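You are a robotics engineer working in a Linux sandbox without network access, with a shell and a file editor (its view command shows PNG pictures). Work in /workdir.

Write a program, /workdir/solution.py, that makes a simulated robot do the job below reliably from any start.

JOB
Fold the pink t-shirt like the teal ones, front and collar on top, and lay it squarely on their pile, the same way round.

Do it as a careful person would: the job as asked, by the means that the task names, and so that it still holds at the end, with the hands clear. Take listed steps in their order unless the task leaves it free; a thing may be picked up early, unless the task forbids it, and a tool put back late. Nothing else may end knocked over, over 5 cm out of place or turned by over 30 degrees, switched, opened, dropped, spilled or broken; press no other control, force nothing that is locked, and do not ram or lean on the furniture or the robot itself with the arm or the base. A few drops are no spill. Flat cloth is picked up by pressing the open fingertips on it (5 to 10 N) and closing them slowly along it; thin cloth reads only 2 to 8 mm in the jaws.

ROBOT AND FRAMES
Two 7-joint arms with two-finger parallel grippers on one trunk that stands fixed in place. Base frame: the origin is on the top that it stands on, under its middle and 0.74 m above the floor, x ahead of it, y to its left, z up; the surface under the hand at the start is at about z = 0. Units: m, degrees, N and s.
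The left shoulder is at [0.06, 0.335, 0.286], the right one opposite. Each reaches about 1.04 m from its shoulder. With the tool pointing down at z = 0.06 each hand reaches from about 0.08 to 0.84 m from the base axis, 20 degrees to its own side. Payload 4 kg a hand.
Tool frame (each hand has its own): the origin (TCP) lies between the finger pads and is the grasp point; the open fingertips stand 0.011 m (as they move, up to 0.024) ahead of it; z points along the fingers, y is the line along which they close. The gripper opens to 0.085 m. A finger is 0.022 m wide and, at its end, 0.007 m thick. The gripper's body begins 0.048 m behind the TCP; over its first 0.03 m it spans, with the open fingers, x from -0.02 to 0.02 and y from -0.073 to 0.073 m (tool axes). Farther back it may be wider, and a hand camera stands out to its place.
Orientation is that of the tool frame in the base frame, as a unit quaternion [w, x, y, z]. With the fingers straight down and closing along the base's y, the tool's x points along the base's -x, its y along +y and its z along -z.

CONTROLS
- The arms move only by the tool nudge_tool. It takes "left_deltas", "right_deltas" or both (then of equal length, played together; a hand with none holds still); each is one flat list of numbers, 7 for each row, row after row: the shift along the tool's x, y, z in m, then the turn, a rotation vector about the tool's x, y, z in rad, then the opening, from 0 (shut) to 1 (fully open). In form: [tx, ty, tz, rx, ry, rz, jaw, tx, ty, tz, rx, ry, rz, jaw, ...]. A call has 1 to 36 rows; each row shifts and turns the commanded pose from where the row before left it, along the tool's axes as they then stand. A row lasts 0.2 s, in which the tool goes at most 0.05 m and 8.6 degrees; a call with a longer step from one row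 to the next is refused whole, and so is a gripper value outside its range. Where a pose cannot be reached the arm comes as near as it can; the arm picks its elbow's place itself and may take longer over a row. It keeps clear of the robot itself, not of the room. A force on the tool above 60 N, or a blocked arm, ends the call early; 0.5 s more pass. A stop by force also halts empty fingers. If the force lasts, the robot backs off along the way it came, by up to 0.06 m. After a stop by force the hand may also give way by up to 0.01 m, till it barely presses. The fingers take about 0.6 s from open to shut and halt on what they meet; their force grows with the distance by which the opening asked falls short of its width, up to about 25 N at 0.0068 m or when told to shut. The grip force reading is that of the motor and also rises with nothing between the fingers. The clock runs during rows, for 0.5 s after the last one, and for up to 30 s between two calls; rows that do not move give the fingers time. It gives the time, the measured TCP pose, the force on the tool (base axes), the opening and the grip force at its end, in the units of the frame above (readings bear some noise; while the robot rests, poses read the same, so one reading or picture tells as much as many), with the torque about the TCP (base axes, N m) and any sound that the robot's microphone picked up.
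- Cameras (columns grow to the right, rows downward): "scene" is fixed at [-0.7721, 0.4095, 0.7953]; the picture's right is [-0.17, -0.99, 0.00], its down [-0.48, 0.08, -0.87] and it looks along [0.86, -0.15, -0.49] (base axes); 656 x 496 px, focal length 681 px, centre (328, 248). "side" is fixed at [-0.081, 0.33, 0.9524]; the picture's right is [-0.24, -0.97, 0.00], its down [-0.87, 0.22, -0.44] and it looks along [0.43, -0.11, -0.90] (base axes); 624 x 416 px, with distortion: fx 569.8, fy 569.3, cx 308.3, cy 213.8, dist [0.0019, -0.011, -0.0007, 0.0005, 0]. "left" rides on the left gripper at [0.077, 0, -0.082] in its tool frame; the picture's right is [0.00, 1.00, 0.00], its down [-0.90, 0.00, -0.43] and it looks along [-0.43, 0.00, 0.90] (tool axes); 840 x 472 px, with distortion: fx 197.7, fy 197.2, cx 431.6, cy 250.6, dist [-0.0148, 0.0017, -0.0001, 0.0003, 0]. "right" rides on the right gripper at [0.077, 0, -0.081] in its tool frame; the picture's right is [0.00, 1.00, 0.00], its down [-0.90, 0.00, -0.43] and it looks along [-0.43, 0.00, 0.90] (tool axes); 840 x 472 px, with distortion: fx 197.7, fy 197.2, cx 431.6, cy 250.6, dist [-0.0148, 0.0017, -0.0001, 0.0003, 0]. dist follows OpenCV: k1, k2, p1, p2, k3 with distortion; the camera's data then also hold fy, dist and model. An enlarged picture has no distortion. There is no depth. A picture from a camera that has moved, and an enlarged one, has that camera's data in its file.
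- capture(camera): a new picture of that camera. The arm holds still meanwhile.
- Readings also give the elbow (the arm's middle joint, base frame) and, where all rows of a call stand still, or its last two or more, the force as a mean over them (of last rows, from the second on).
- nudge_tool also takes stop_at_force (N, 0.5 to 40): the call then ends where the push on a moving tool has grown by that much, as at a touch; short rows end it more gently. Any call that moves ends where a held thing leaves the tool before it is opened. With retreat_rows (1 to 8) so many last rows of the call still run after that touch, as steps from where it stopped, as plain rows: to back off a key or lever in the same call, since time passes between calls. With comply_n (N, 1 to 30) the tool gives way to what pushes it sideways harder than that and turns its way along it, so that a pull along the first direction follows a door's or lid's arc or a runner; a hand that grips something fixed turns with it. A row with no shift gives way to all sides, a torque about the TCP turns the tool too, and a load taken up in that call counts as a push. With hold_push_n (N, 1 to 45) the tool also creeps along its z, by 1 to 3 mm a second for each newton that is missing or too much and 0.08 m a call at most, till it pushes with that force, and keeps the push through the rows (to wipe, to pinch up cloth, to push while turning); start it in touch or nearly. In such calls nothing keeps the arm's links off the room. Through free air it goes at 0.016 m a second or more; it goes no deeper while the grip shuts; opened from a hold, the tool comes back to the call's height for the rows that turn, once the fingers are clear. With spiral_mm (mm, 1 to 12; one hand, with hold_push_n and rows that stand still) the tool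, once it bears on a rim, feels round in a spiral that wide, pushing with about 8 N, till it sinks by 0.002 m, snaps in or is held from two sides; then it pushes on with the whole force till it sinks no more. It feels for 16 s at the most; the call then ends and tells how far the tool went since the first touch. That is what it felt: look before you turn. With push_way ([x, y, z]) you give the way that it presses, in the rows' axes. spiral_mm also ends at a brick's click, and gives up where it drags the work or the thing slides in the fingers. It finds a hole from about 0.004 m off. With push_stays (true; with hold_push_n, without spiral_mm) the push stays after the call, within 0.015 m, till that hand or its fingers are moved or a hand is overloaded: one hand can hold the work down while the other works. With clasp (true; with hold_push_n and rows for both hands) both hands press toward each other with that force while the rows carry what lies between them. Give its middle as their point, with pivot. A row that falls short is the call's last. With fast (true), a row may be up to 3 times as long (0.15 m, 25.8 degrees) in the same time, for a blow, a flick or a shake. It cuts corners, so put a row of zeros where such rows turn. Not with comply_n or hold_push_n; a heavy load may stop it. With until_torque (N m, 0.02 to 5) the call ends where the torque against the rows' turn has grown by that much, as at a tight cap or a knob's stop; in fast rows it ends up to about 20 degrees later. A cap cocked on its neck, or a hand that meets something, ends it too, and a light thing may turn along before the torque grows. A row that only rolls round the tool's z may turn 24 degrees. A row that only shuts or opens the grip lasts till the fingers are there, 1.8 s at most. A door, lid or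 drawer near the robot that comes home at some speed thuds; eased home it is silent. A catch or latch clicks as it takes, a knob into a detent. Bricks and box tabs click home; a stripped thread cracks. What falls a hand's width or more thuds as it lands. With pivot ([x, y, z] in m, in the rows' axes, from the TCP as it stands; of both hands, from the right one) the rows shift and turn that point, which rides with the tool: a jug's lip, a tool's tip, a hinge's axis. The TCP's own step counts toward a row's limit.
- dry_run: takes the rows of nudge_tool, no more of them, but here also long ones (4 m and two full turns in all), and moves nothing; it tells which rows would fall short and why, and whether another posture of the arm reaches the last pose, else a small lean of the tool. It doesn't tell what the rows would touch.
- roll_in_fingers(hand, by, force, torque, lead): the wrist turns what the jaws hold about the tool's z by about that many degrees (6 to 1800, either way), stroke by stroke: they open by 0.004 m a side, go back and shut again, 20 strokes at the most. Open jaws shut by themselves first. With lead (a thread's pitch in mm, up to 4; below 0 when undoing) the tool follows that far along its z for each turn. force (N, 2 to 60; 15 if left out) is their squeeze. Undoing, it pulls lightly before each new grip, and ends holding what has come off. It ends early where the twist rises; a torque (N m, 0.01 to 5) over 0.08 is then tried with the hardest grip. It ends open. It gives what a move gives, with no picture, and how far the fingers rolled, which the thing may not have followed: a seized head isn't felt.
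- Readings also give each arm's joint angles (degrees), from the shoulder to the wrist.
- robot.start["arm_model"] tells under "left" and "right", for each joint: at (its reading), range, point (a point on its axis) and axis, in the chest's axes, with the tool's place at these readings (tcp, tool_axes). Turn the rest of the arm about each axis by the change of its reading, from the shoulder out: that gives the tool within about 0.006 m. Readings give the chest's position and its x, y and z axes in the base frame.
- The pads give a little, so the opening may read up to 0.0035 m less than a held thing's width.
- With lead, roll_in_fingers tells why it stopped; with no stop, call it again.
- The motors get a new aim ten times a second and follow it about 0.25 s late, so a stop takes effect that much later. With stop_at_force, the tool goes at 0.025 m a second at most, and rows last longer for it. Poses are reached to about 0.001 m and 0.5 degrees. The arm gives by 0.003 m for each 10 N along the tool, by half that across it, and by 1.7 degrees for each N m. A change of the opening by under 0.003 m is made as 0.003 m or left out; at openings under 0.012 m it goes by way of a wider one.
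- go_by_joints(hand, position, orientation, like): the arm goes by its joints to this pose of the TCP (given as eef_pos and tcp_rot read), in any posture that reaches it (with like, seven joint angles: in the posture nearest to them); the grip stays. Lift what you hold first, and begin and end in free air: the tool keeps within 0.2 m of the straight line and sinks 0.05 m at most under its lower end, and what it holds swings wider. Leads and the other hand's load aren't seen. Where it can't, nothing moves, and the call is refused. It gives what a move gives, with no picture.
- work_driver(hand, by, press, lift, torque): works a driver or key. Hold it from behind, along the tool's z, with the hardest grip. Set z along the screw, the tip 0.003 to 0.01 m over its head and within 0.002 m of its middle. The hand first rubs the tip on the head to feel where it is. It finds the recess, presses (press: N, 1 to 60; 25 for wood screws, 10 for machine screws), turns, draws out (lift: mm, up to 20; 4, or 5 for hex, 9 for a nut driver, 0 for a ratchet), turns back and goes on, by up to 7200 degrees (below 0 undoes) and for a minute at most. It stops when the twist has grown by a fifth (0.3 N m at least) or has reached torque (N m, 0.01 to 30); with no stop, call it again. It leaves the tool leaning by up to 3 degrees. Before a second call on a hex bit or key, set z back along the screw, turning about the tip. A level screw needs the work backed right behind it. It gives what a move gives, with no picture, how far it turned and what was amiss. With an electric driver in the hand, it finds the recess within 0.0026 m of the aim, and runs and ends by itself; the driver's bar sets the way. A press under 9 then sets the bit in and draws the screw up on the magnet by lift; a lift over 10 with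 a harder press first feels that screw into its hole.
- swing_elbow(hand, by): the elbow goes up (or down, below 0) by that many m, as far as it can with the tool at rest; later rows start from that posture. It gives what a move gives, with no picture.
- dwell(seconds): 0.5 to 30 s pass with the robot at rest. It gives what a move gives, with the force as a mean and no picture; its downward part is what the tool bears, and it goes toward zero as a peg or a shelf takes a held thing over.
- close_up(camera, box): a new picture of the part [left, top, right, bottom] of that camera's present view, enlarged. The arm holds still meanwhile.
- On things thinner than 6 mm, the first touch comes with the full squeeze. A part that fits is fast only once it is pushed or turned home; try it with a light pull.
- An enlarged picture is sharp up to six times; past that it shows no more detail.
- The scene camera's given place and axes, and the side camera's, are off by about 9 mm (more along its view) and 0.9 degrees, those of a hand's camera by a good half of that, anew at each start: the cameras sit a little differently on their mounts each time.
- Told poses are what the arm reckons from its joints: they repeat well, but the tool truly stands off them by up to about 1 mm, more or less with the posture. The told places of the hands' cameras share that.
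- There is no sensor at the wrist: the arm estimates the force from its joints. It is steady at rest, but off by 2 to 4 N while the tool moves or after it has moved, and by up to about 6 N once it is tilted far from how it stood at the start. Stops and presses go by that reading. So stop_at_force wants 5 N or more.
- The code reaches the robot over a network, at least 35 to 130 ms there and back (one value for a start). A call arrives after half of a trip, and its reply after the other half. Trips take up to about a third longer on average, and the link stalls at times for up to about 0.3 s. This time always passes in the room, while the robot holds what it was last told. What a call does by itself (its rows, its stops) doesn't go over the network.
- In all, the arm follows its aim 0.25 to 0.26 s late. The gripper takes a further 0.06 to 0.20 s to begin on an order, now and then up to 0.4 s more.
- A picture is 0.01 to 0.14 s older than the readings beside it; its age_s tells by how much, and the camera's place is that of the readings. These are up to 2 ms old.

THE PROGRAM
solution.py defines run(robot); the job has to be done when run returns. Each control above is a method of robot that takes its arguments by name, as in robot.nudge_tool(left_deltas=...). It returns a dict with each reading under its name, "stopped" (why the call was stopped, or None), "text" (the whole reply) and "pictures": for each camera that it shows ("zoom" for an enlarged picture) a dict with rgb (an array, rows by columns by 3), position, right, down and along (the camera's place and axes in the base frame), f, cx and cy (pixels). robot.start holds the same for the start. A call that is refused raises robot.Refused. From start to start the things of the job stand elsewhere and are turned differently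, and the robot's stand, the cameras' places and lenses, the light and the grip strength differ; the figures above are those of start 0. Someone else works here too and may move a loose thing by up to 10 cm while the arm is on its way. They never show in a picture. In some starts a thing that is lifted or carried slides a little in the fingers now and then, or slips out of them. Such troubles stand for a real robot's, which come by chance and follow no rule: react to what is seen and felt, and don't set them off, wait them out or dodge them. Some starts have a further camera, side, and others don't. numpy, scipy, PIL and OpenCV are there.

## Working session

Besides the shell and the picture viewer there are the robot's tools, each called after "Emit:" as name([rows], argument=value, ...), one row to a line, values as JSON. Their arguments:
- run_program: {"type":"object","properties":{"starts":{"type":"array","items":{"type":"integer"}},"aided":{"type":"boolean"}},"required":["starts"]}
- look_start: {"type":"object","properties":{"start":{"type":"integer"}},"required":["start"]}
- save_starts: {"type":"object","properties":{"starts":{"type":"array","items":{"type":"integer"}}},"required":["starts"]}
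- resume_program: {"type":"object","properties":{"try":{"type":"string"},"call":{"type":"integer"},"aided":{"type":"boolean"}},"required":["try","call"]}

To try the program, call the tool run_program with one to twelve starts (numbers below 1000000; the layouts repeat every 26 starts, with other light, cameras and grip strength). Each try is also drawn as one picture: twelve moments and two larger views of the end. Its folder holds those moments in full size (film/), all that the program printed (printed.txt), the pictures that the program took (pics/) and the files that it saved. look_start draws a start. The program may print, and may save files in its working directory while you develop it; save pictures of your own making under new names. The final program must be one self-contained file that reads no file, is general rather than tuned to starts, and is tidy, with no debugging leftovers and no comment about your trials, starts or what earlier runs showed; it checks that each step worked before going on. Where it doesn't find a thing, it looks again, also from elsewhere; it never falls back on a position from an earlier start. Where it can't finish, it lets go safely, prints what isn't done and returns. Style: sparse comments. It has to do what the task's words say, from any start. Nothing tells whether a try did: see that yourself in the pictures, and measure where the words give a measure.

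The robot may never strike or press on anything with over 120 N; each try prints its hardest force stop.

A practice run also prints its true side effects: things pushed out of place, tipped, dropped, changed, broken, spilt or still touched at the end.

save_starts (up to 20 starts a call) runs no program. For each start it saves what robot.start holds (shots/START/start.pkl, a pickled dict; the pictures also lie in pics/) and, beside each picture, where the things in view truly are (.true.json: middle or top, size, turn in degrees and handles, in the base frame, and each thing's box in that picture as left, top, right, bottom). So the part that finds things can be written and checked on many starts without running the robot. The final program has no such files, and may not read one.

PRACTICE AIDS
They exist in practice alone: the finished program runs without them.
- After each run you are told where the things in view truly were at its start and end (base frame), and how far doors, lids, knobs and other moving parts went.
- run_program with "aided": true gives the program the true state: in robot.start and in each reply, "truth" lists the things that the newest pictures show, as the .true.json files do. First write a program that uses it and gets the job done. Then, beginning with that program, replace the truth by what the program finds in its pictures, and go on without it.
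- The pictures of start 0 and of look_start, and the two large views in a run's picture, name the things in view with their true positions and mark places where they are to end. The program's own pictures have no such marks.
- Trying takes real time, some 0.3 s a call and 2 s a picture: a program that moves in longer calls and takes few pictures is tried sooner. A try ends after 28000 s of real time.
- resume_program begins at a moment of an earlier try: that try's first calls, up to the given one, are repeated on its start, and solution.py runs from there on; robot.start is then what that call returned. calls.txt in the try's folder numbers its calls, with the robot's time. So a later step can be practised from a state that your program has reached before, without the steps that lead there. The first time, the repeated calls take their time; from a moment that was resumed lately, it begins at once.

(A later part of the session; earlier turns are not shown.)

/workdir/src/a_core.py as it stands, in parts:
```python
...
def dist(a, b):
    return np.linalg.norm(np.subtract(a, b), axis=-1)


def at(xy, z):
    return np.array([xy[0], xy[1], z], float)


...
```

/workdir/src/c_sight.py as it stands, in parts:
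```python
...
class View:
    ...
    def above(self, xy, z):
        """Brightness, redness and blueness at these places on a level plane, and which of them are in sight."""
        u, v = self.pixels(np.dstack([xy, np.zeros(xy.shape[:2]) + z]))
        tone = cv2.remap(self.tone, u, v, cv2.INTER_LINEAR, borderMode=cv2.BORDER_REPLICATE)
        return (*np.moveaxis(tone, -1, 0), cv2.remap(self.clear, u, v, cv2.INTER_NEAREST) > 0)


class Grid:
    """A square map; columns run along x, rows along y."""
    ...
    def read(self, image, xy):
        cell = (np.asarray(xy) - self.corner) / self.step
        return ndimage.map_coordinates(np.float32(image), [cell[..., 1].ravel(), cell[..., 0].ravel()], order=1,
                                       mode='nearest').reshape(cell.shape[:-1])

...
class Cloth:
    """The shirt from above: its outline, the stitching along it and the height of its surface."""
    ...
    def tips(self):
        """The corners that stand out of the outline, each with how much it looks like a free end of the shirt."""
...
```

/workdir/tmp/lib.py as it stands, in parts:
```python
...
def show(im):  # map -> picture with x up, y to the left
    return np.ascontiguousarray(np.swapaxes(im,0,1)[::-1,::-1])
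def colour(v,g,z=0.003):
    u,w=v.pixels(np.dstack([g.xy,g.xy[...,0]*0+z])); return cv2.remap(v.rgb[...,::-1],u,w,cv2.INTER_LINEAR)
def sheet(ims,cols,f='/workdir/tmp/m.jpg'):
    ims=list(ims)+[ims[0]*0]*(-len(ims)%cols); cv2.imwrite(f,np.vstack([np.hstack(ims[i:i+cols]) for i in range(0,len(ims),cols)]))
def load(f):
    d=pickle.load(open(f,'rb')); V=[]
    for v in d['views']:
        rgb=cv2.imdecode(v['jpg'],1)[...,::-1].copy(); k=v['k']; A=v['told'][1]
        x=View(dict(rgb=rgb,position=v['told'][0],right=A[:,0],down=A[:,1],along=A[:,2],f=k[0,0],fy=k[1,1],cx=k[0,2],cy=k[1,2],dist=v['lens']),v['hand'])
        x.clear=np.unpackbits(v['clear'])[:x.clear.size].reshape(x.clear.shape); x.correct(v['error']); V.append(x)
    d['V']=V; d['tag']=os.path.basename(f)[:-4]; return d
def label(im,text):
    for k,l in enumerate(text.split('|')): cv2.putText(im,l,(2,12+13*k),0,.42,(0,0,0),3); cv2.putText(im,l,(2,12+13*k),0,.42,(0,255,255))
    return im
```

View /workdir/tmp/m2.jpg

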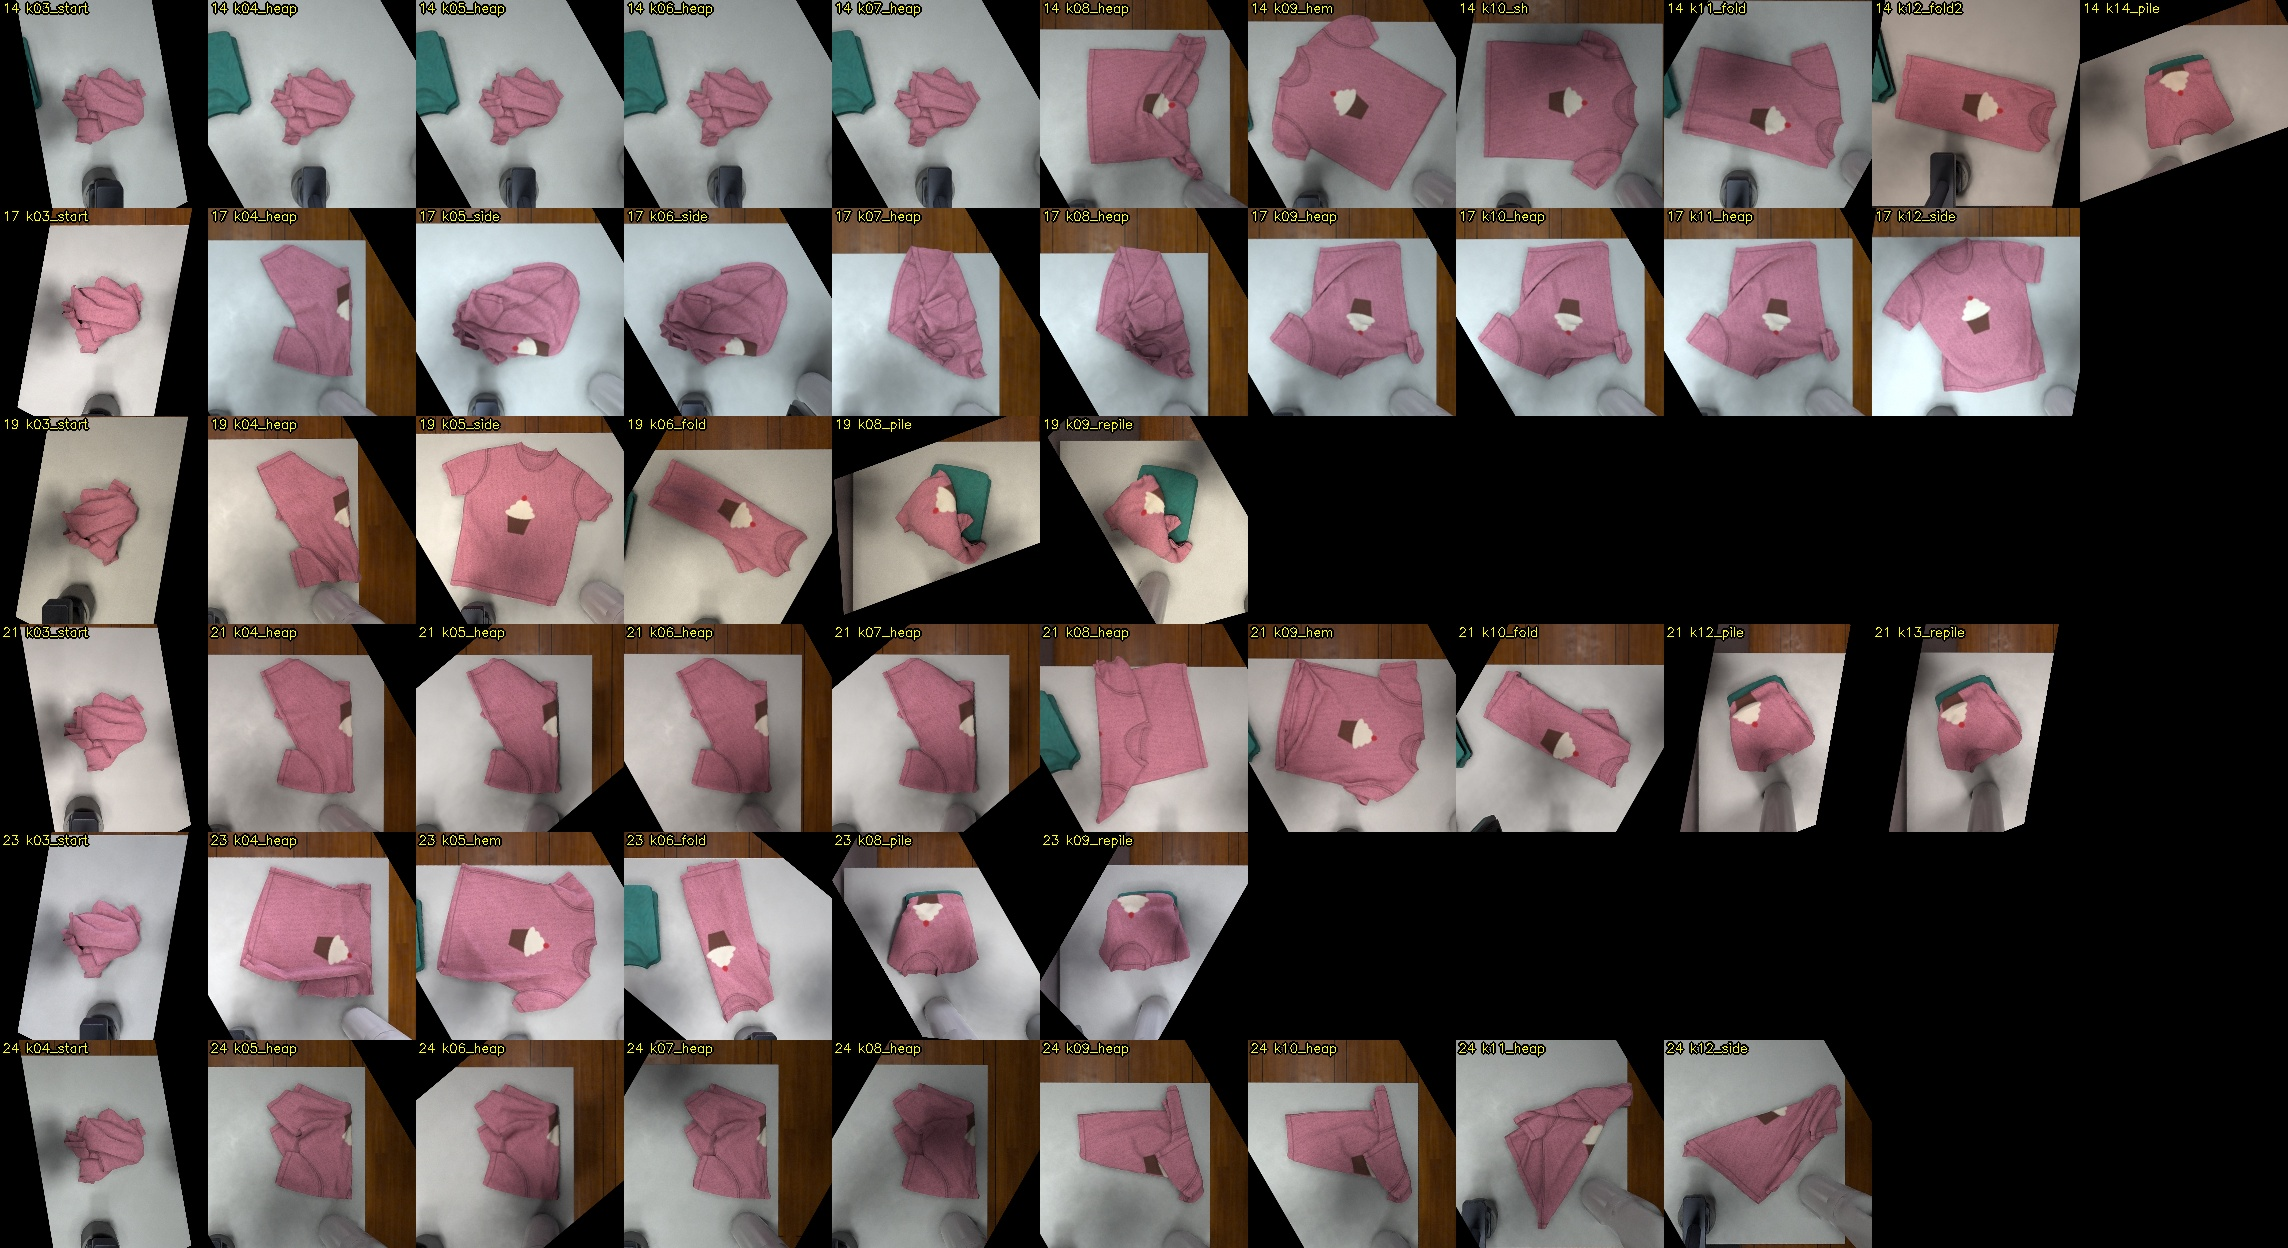

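```bash
cd /workdir; cat > tmp/v1.py <<'E'
exec(open('/workdir/tmp/lib.py').read())
ims=[]
for a in sys.argv[2:]:
    r,s,k=a.split(':'); f=glob.glob(f'/workdir/runs/{r}_start{s}/k{int(k):02d}_*.pkl')[0]
    d=load(f); c=Cloth(d['V'],d['spot'],d['edges']); g=Grid(c.centre,0.25 if 'start' not in f else 0.14,0.001 if 'start' not in f else 0.00056)
    v=max(d['V'],key=lambda v:v.above(c.grid.xy,0.004)[3][c.mask].mean()*v.k[0,0]/dist(v.eye,at(c.centre,0)))
    im=colour(v,g,0.004)[:501,:501].copy(); px=lambda p:tuple(int(x) for x in (p-g.corner)/g.step)
    for p,n,st in zip(c.rim,c.normals,c.stitched):
        if st>0.025: cv2.circle(im,px(p+0.004*n),1,(0,255,0),-1)
    if 'start' in f:
        for t in c.tips(): cv2.circle(im,px(t[0]),4,(255,255,0),1); print(a,t)
    ims.append(label(show(im),a))
sheet(ims,int(sys.argv[1]))
E
python3 tmp/v1.py 4 013:14:3 013:1:3 013:1:4 013:2:6 013:7:4 013:17:4 013:24:5 013:24:9 013:17:9 013:24:11 013:14:9 013:5:7
```

```text
013:14:3 (array([ 0.2786859 , -0.10142152]), np.float64(0.003385698451445651), np.float64(0.016))
013:14:3 (array([ 0.30674001, -0.02095138]), np.float64(-0.05191406577825547), np.float64(0.028000000000000004))
013:14:3 (array([0.28264028, 0.05003468]), np.float64(-0.10790893726623976), np.float64(0.052))
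013:14:3 (array([0.25368344, 0.0864352 ]), np.float64(-0.047158148770148935), np.float64(0.036))
013:14:3 (array([0.12714058, 0.05356204]), np.float64(-0.023379582625169024), np.float64(0.028000000000000004))
013:14:3 (array([ 0.17723828, -0.07762559]), np.float64(-0.11606187641620636), np.float64(0.048))
013:1:3 (array([ 0.22039273, -0.11558864]), np.float64(-0.12670200049877167), np.float64(0.052))
013:1:3 (array([ 0.29757705, -0.08238376]), np.float64(-0.008441689151983997), np.float64(0.02))
013:1:3 (array([ 0.28516862, -0.00580342]), np.float64(-0.08299016803503037), np.float64(0.04))
013:1:3 (array([0.23289073, 0.04649264]), np.float64(-0.10132176697254182), np.float64(0.056))
013:1:3 (array([0.16977743, 0.06237711]), np.float64(-0.04438103705644607), np.float64(0.036))
013:1:3 (array([ 0.09233113, -0.02187037]), np.float64(-0.014182925178454472), np.float64(0.024))
013:1:4 (array([ 0.28333869, -0.36222408]), np.float64(-0.04387021243572235), np.float64(0.032))
013:1:4 (array([ 0.36772769, -0.36061922]), np.float64(-0.07818789165753585), np.float64(0.04))
013:1:4 (array([ 0.4413958 , -0.35916598]), np.float64(-0.0025820114750128575), np.float64(0.02))
013:1:4 (array([ 0.49378475, -0.19689723]), np.float64(-0.04503372027323796), np.float64(0.024))
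013:1:4 (array([ 0.47492386, -0.1400906 ]), np.float64(0.0024578252663979144), np.float64(0.02))
013:1:4 (array([ 0.36382049, -0.18205552]), np.float64(-0.04769673659251286), np.float64(0.024))
013:1:4 (array([ 0.24280689, -0.19335451]), np.float64(-0.004604252026631284), np.float64(0.016))
013:1:4 (array([ 0.17231216, -0.18196287]), np.float64(-0.019308308798533222), np.float64(0.02))
013:1:4 (array([ 0.16177452, -0.37080449]), np.float64(-0.007617946198353397), np.float64(0.024))
013:2:6 (array([ 0.26225091, -0.35715962]), np.float64(-0.04097208887338638), np.float64(0.024))
013:2:6 (array([ 0.34510363, -0.35585108]), np.float64(-0.04134604841470718), np.float64(0.024))
013:2:6 (array([ 0.42493461, -0.35937867]), np.float64(-0.0062065701530529885), np.float64(0.024))
013:2:6 (array([ 0.49034161, -0.22222202]), np.float64(-0.020909448816226084), np.float64(0.02))
013:2:6 (array([ 0.45045742, -0.14214311]), np.float64(0.01627446596439068), np.float64(0.012))
013:2:6 (array([ 0.24064798, -0.19970198]), np.float64(0.0113158770937186), np.float64(0.008))
013:2:6 (array([ 0.17453347, -0.17600381]), np.float64(0.00732883836214359), np.float64(0.012))
013:2:6 (array([ 0.14471512, -0.35929285]), np.float64(-0.020289725569578317), np.float64(0.024))
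013:7:4 (array([ 0.35533954, -0.01766398]), np.float64(-0.0002728704993541428), np.float64(0.016))
013:7:4 (array([ 0.47176711, -0.01125696]), np.float64(0.019585897693267237), np.float64(0.008))
013:7:4 (array([0.54698229, 0.06964771]), np.float64(-0.029500323534011844), np.float64(0.02))
013:7:4 (array([0.47486284, 0.19716197]), np.float64(-0.04869523149270279), np.float64(0.028000000000000004))
013:7:4 (array([0.44578862, 0.20190281]), np.float64(-0.03265139430761338), np.float64(0.028000000000000004))
013:7:4 (array([0.35848858, 0.22034454]), np.float64(-0.01749359183586561), np.float64(0.02))
013:7:4 (array([0.23594497, 0.23231053]), np.float64(-0.029842189917197594), np.float64(0.032))
013:7:4 (array([0.22816841, 0.10589721]), np.float64(-0.04879298450855109), np.float64(0.028000000000000004))
013:17:4 (array([ 0.43149903, -0.35673349]), np.float64(-0.014000083506107333), np.float64(0.028000000000000004))
013:17:4 (array([ 0.49196431, -0.19208491]), np.float64(-0.022589725416440228), np.float64(0.016))
013:17:4 (array([ 0.46286443, -0.13710199]), np.float64(0.009606394240489376), np.float64(0.012))
013:17:4 (array([ 0.26267273, -0.19567239]), np.float64(0.0009037170272607059), np.float64(0.012))
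013:17:4 (array([ 0.19092622, -0.17322629]), np.float64(0.0041908936317150425), np.float64(0.012))
013:17:4 (array([ 0.15125491, -0.36366002]), np.float64(0.0037972603852932246), np.float64(0.02))
013:17:4 (array([ 0.29148738, -0.36271602]), np.float64(-0.04350180779512112), np.float64(0.024))
013:17:4 (array([ 0.33903524, -0.36428645]), np.float64(-0.037434305479893314), np.float64(0.024))
013:24:5 (array([ 0.28440299, -0.3616233 ]), np.float64(-0.021050582138391644), np.float64(0.016))
013:24:5 (array([ 0.40303538, -0.35355646]), np.float64(-0.042707942128181464), np.float64(0.028000000000000004))
013:24:5 (array([ 0.4568404 , -0.22922963]), np.float64(-0.044468798614465274), np.float64(0.032))
013:24:5 (array([ 0.43947409, -0.19144016]), np.float64(-0.06295257008992708), np.float64(0.032))
013:24:5 (array([ 0.40924858, -0.15181484]), np.float64(-0.015562115655495569), np.float64(0.024))
013:24:5 (array([ 0.34031132, -0.16008891]), np.float64(-0.024103971857291004), np.float64(0.02))
013:24:5 (array([ 0.20133674, -0.17499282]), np.float64(0.014446664613026839), np.float64(0.008))
013:24:5 (array([ 0.16123138, -0.3612596 ]), np.float64(0.009188077908295851), np.float64(0.016))
013:24:9 (array([ 0.49859957, -0.30793652]), np.float64(-0.09929018546755497), np.float64(0.064))
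013:24:9 (array([ 0.42013088, -0.05484014]), np.float64(0.010609622368445766), np.float64(0.012))
013:24:9 (array([ 0.32059155, -0.06061412]), np.float64(-0.008887383593962746), np.float64(0.016))
013:24:9 (array([ 0.27683167, -0.25117432]), np.float64(-0.043245653808116916), np.float64(0.02))
013:24:9 (array([ 0.20212847, -0.33799398]), np.float64(-0.021089043892346893), np.float64(0.024))
013:24:9 (array([ 0.21757751, -0.37839274]), np.float64(-0.029188942359044005), np.float64(0.02))
013:17:9 (array([ 0.49789163, -0.3004196 ]), np.float64(-0.09940215025956814), np.float64(0.052))
013:17:9 (array([ 0.48649286, -0.1027993 ]), np.float64(-0.009131354941771586), np.float64(0.02))
013:17:9 (array([ 0.30128328, -0.00750332]), np.float64(-0.002741116537497597), np.float64(0.016))
013:17:9 (array([0.24642295, 0.03257898]), np.float64(0.010726244908112748), np.float64(0.012))
013:17:9 (array([ 0.14625043, -0.15016396]), np.float64(-0.016285010117750902), np.float64(0.016))
013:17:9 (array([ 0.18786301, -0.35769361]), np.float64(-0.011898037688090259), np.float64(0.028000000000000004))
013:24:11 (array([ 0.35863994, -0.40673798]), np.float64(-0.021373535678936947), np.float64(0.024600000000000025))
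013:24:11 (array([ 0.26967396, -0.10910139]), np.float64(0.0023718639520498436), np.float64(0.016))
013:24:11 (array([ 0.2161946 , -0.08197122]), np.float64(0.01657682060278373), np.float64(0.011600000000000023))
013:24:11 (array([-0.0222184 , -0.17175025]), np.float64(0.04848454474256589), np.float64(0.008))
013:24:11 (array([ 0.18546525, -0.29780493]), np.float64(0.007153257521299215), np.float64(0.012))
013:24:11 (array([ 0.2677054 , -0.34033073]), np.float64(-0.030903692772755252), np.float64(0.024))
013:24:11 (array([ 0.32046996, -0.40495874]), np.float64(-0.04466192068961951), np.float64(0.028000000000000004))
013:14:9 (array([ 0.31390496, -0.36366664]), np.float64(0.01567417688094653), np.float64(0.012))
013:14:9 (array([ 0.47796799, -0.17362395]), np.float64(0.01026384766285236), np.float64(0.008))
013:14:9 (array([ 0.51956458, -0.15075494]), np.float64(-0.004382569331389207), np.float64(0.008))
013:14:9 (array([0.43837781, 0.02775186]), np.float64(-0.020764578099434192), np.float64(0.016))
013:14:9 (array([0.35703907, 0.07484482]), np.float64(-0.012764669702603267), np.float64(0.012))
013:14:9 (array([0.17908796, 0.09337717]), np.float64(-0.0454690283536911), np.float64(0.024))
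013:14:9 (array([0.14525025, 0.02319946]), np.float64(0.00894956921155636), np.float64(0.012))
013:14:9 (array([ 0.06199295, -0.20951243]), np.float64(0.0007342335581779491), np.float64(0.012))
013:5:7 (array([ 0.33446109, -0.39155408]), np.float64(0.016626485173518838), np.float64(0.008))
013:5:7 (array([0.41103122, 0.00438323]), np.float64(0.02236760989977763), np.float64(0.004))
013:5:7 (array([0.3979768, 0.0800168]), np.float64(0.0317128433401768), np.float64(0.004))
013:5:7 (array([0.19474713, 0.02548514]), np.float64(0.009024211443387544), np.float64(0.004))
013:5:7 (array([ 0.13052181, -0.03689319]), np.float64(0.014998680215615493), np.float64(0.004))
013:5:7 (array([ 0.05376216, -0.22477411]), np.float64(0.022550609661982607), np.float64(0.004))
013:5:7 (array([ 0.12056669, -0.25389687]), np.float64(0.025646601571486544), np.float64(0.004))
```

View /workdir/tmp/m.jpg

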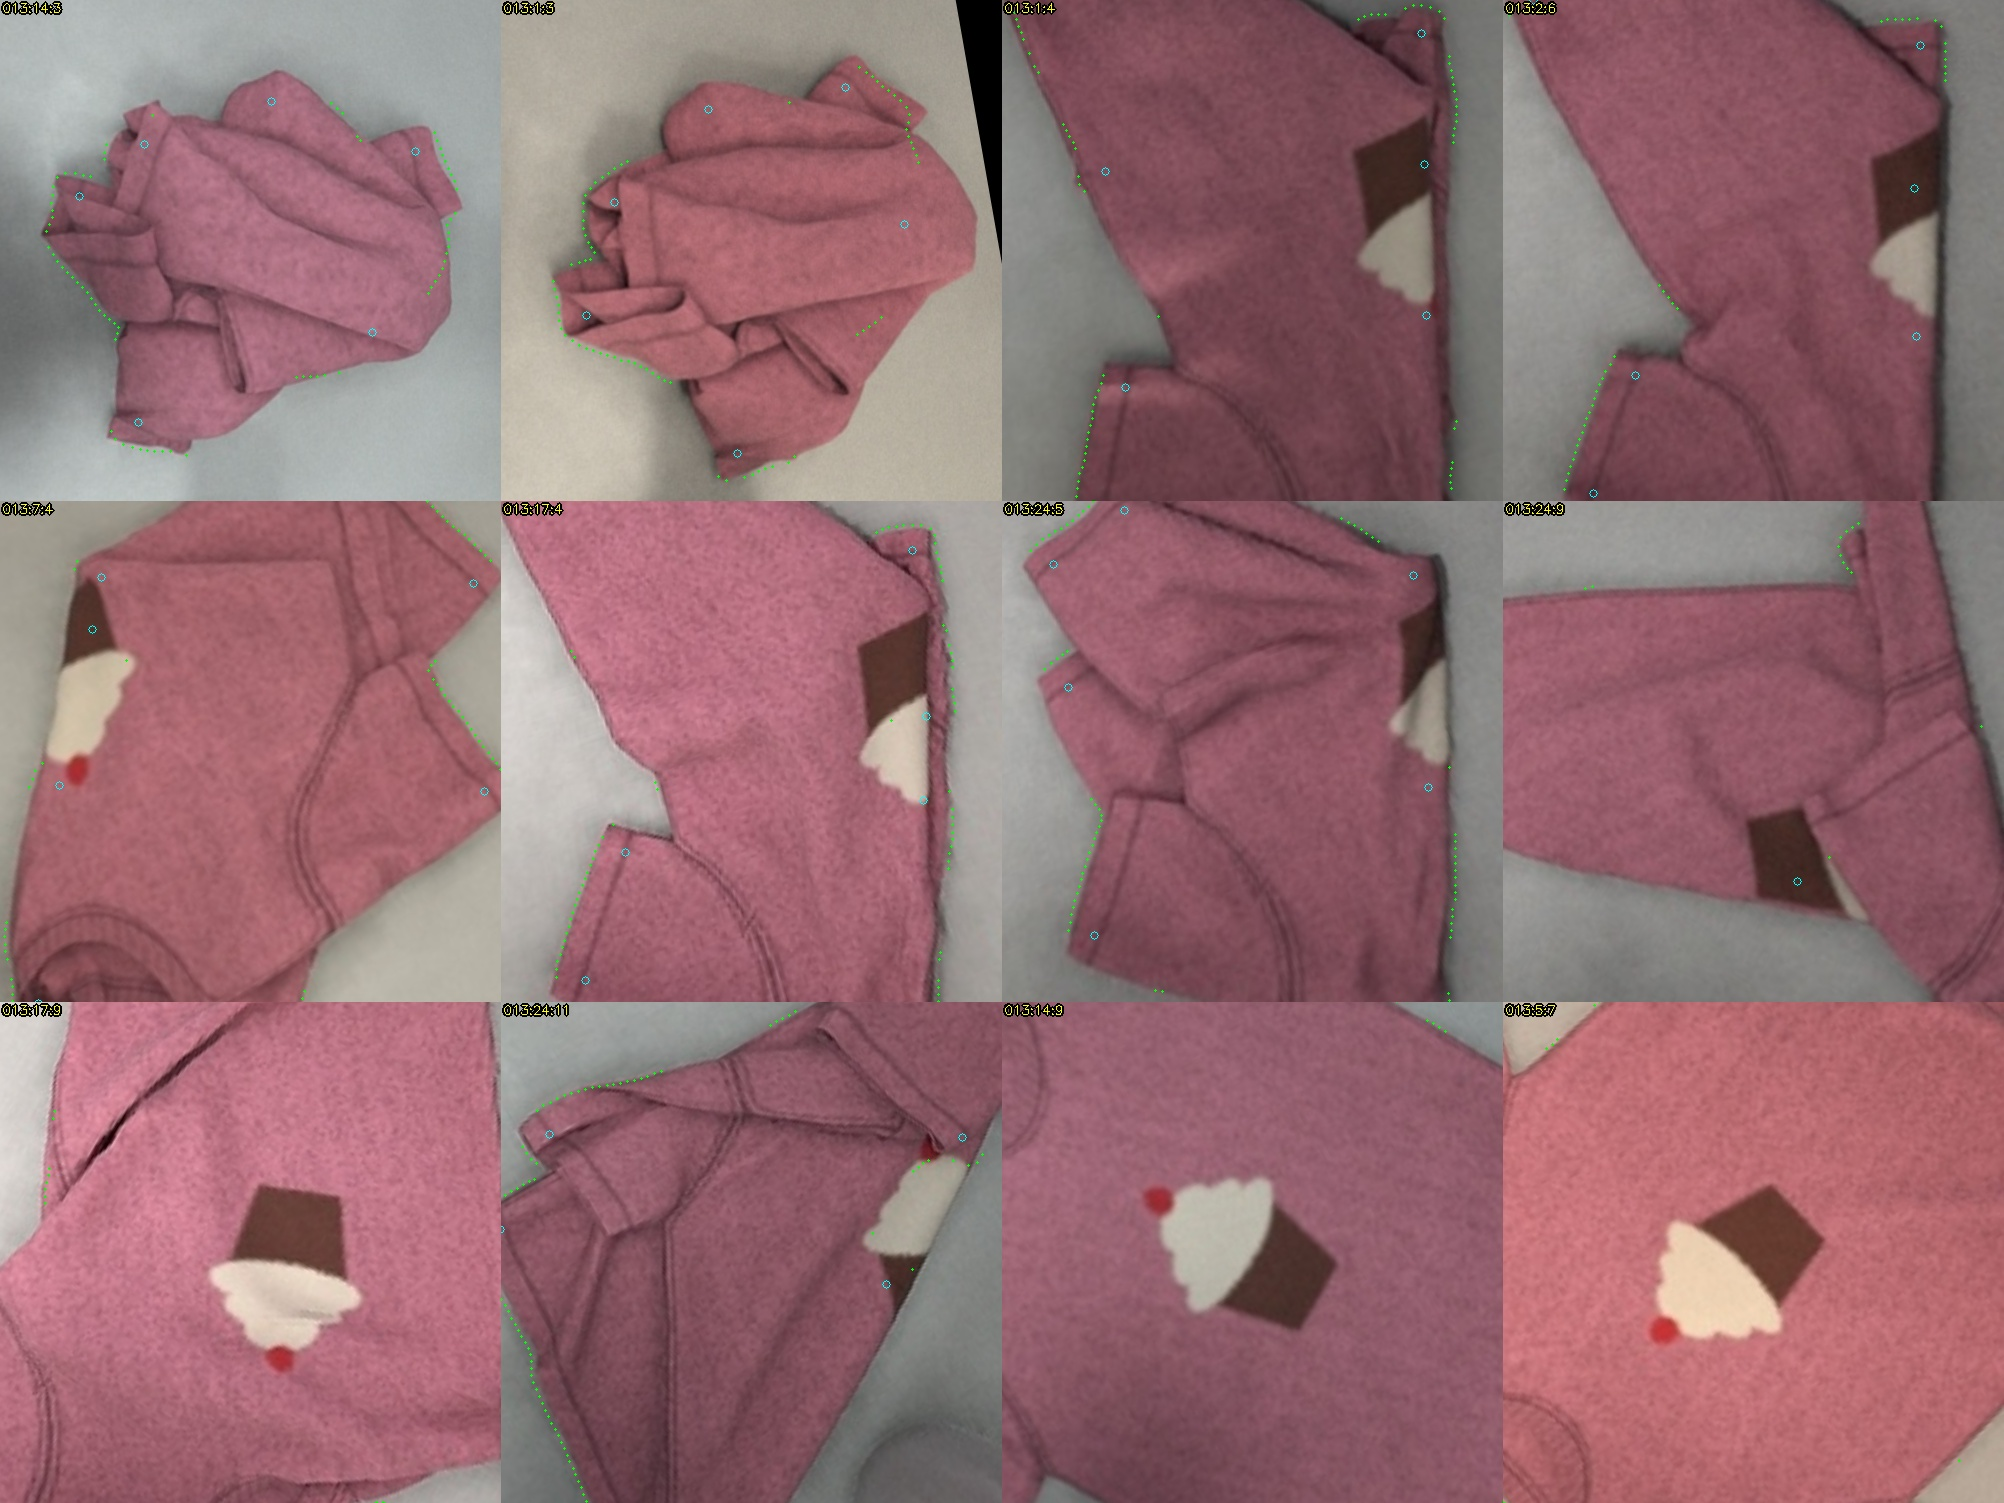

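```bash
cd /workdir; sed -i "s/'start' not in f/'_start.' not in f/g; s/if 'start' in f/if '_start.' in f/; s/; print(a,t)//" tmp/v1.py; python3 tmp/v1.py 4 013:1:4 013:2:6 013:7:4 013:17:4 013:24:5 013:24:9 013:17:9 013:24:11 013:14:9 013:5:7 013:5:6 013:23:4
```

```text
(no output)
```

View /workdir/tmp/m.jpg

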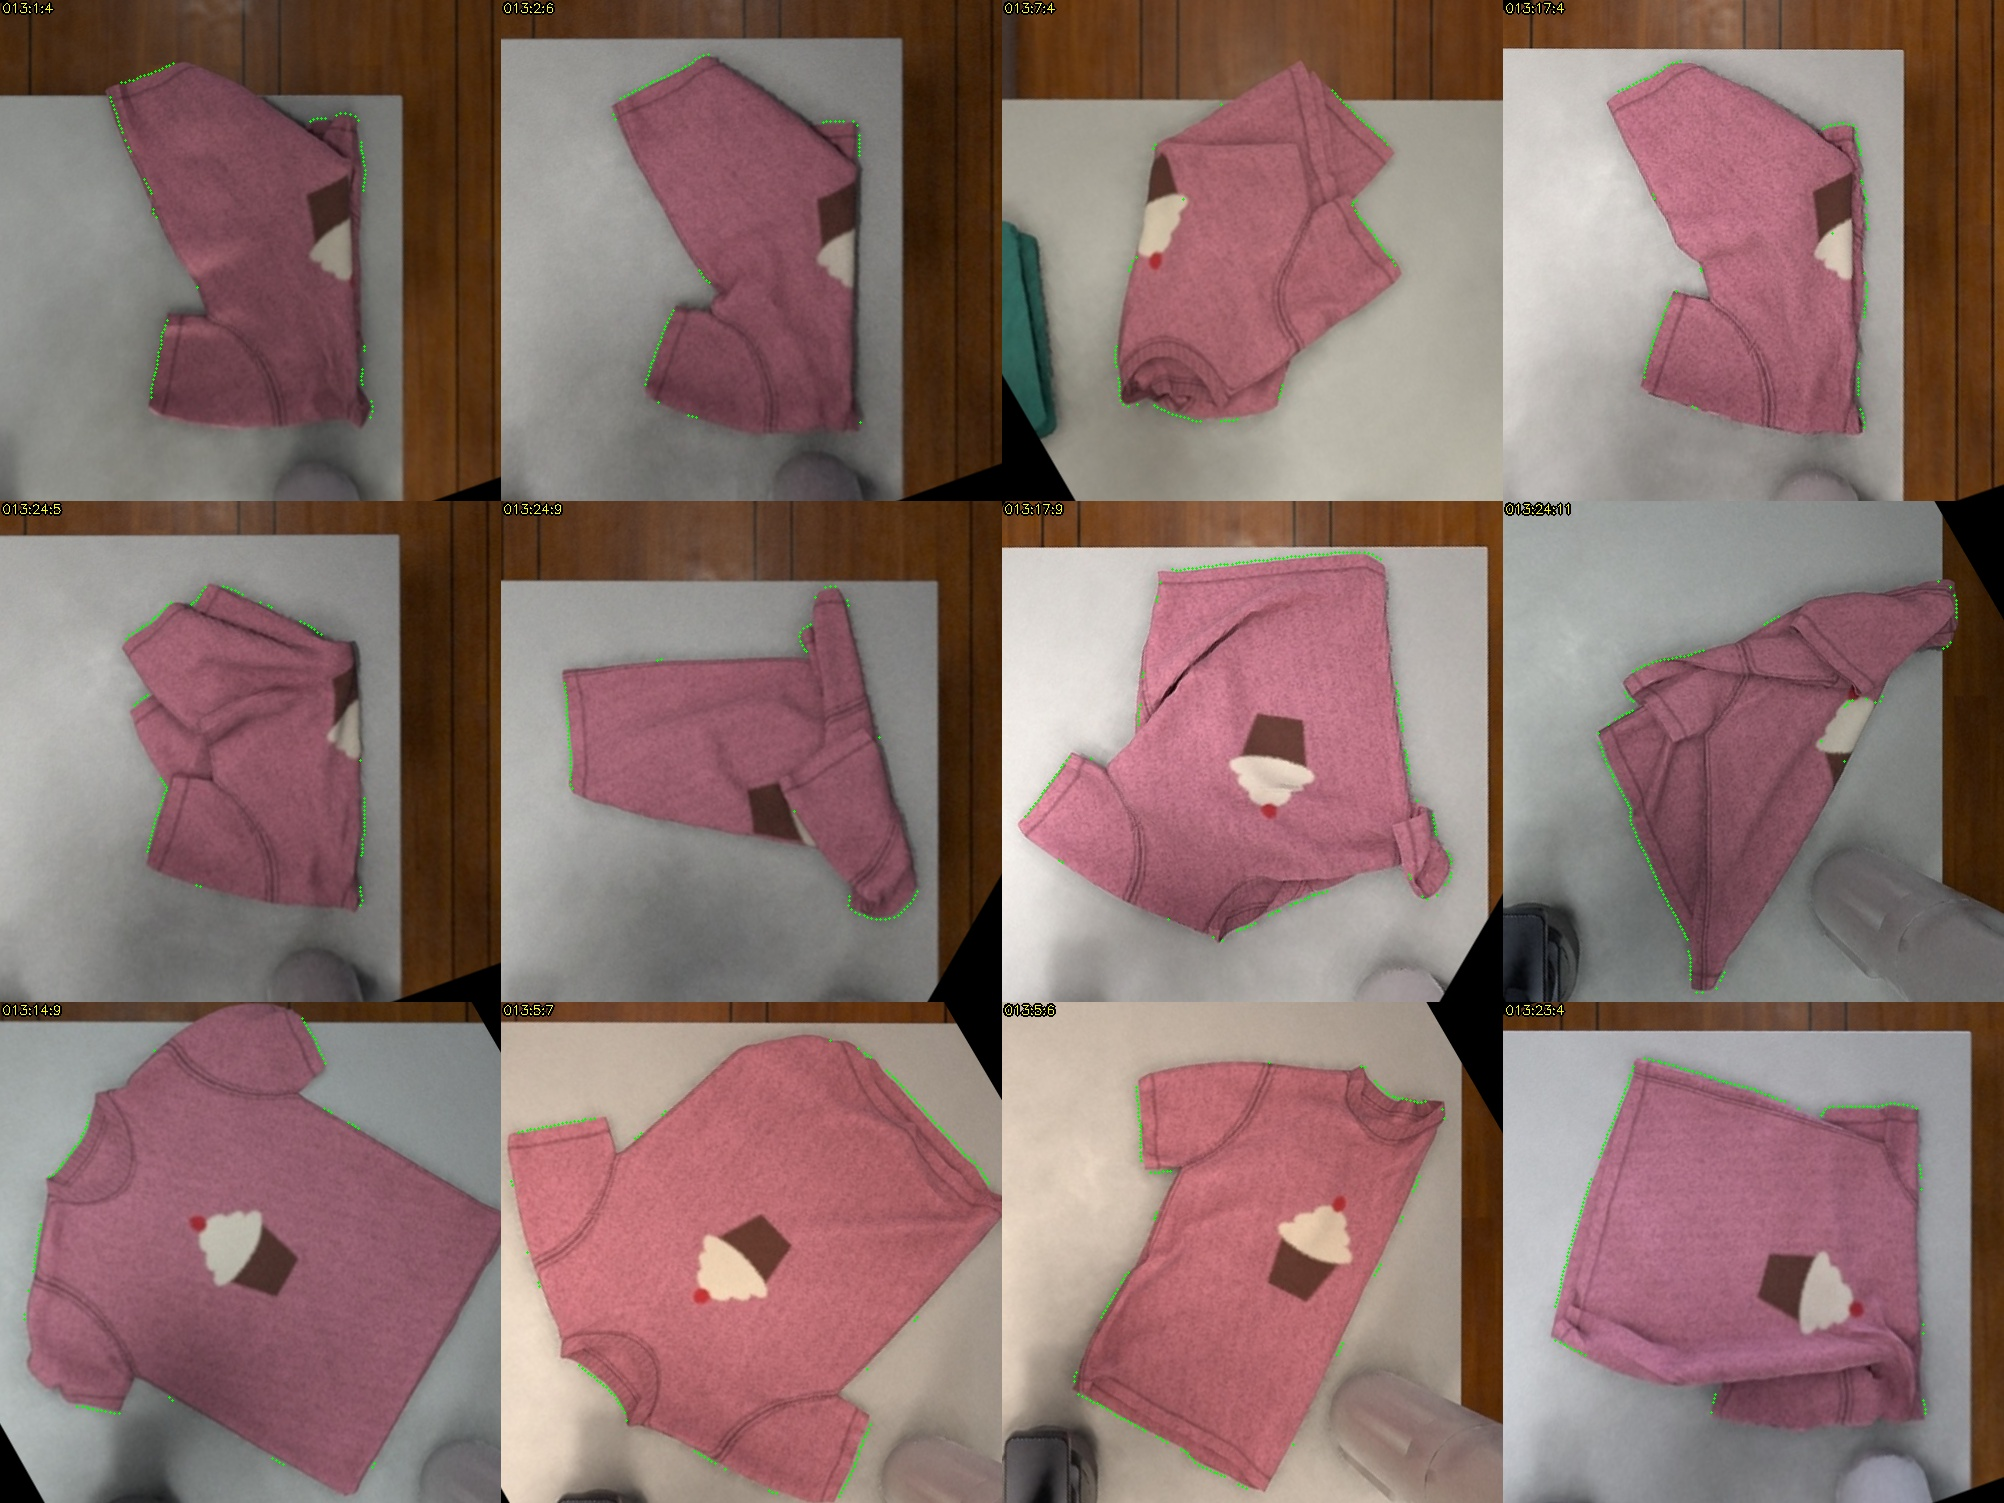

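```bash
cd /workdir; cat tmp/lay.py; python3 tmp/lay.py; cat mock/all.sh; cat mock/mockbot.py | head -120; python3 -c "
import pickle
W,X=pickle.load(open('mock/world.pkl','rb')); print(X.keys(), W[0].keys())"
```

```text
exec(open('/workdir/tmp/lib.py').read())
W,X=pickle.load(open('/workdir/mock/world.pkl','rb'))
ims=[]
for n in range(26):
    w=W[n]; g=Grid((0.25,0),0.75,0.006); im=np.zeros(g.xy.shape[:2]+(3,),np.uint8)+60
    im[g.xy@w['wall'][0]>w['wall'][1]]=(90,90,140); im[margin(w['edges'],g.xy)>0]=200
    im[g.draw(place(FOLDED,w['pile']))]=(120,130,20); im[dist(g.xy,place([0,0.09],w['pile']))<0.025]=(0,0,0); im[dist(g.xy,w['heap'][:2])<0.09]=(150,120,230)
    for c,r in (((0.06,0.335),0.047),((0.06,-0.335),0.047),((0.01,0),0.05)): im[dist(g.xy,c)<r]=(255,255,255)
    ims.append(label(show(im),f"{n} {w['pile'][0]:.2f} {w['pile'][1]:.2f} {np.degrees(w['pile'][2])%360:.0f}"))
sheet(ims,7)
export OMP_NUM_THREADS=1
python3 /workdir/mock/sim.py 0 2 4 6 8 10 12 14 16 18 20 22 24 > /workdir/tmp/a.txt 2>&1 &
python3 /workdir/mock/sim.py 1 3 5 7 9 11 13 15 17 19 21 23 25 > /workdir/tmp/b.txt 2>&1; wait
cat /workdir/tmp/a.txt /workdir/tmp/b.txt | grep -v '^done' | cut -c1-260
"""Kinematic stand-in for the robot: checks arguments and follows with DLS IK."""
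import pickle, sys, numpy as np
from scipy.spatial.transform import Rotation as Rot
exec(open('/workdir/kin.py').read().replace('class Arm', 'class KArm'))
HANDS = ('left', 'right')
class Refused(Exception): pass
class Mock:
    Refused = Refused
    def __init__(s, n):
        s.start = pickle.load(open(f'/workdir/shots/{n}/start.pkl', 'rb'))
        s.arm = {h: KArm(s.start['arm_model'][h], np.array(s.start['chest position'])) for h in HANDS}
        s.q = {h: np.radians(s.start[h + '_joint angles']) for h in HANDS}
        s.open = {h: 0.085 for h in HANDS}; s.t = 0; s.calls = []
    def reading(s, stopped=None):
        d = dict(t=s.t, stopped=stopped, text='', pictures={})
        for h in HANDS:
            p, R, P, A = s.arm[h].fk(s.q[h]); x, y, z, w = Rot.from_matrix(R).as_quat()
            d.update({h + '_eef_pos': p.tolist(), h + '_tcp_rot': [w, x, y, z], h + '_contact_force': [0, 0, 0.], h + '_opening': s.open[h],
                      h + '_gripper_force': 0., h + '_joint angles': np.degrees(s.q[h]).round(1).tolist(), h + '_elbow': P[3].tolist(), h + '_wrist_torque': [0, 0, 0.]})
        return d
    def moved(s, jaws, opts): return None
    def nudge_tool(s, left_deltas=None, right_deltas=None, **o):
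        rows = {h: np.array(d, float).reshape(-1, 7) for h, d in zip(HANDS, (left_deltas, right_deltas)) if d is not None}
        assert len({len(r) for r in rows.values()}) == 1
        k = 3 if o.get('fast') else 1
        for r in rows.values():
            if not 1 <= len(r) <= 36 or not np.isfinite(r).all(): raise Refused('rows')
            if np.linalg.norm(r[:, :3], axis=1).max() > 0.05 * k or np.degrees(np.linalg.norm(r[:, 3:6], axis=1).max()) > 8.6 * k: raise Refused('step')
            if r[:, 6].min() < 0 or r[:, 6].max() > 1: raise Refused('jaw')
        cmd = {h: s.arm[h].fk(s.q[h])[:2] for h in rows}
        stop = None
        for i in range(len(next(iter(rows.values())))):
            for h, r in rows.items():
                p, R = cmd[h]; p, R = p + R @ r[i, :3], R @ Rot.from_rotvec(r[i, 3:6]).as_matrix(); cmd[h] = p, R
                q, e = s.arm[h].ik(p, Rot.from_matrix(R), s.q[h])
                lim = s.arm[h].lim
                if e > 2e-3 or (q < lim[:, 0]).any() or (q > lim[:, 1]).any(): print('MOCK: short', h, round(e, 4), np.degrees(q).round())
                s.q[h] = q
            s.t += 0.2
            stop = s.moved({h: r[i, 6] for h, r in rows.items()}, o)
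            for h, r in rows.items():
                if not hasattr(s, 'cloth'): s.open[h] = r[i, 6] * 0.085
            if stop: break
        s.t += 0.6; s.calls.append(('nudge', i + 1))
        return s.reading(stop)
    def go_by_joints(s, hand, position, orientation, like=None):
        w, x, y, z = orientation
        q, e = s.arm[hand].ik(np.array(position), Rot.from_quat([x, y, z, w]), np.radians(like))
        if e > 2e-3: raise Refused('ik')
        s.t += 1 + np.abs(q - s.q[hand]).max() * 2.5; s.q[hand] = q; s.calls.append(('joints', hand))
        return s.reading()
    def dwell(s, seconds): s.t += seconds; return s.reading()
    def capture(s, camera):
        d = s.reading(); d['pictures'] = {camera: s.start['pictures'][camera]}; return d
    def close_up(s, camera, box):
        assert box[2] > box[0] and box[3] > box[1]
        d = s.reading(); d['pictures'] = {'zoom': s.start['pictures'][camera]}; return d
dict_keys(['heap', 'half', 'back', 'flat', 'strip', 'folded', 'teal']) dict_keys(['edges', 'wall', 'pile', 'heap'])
```

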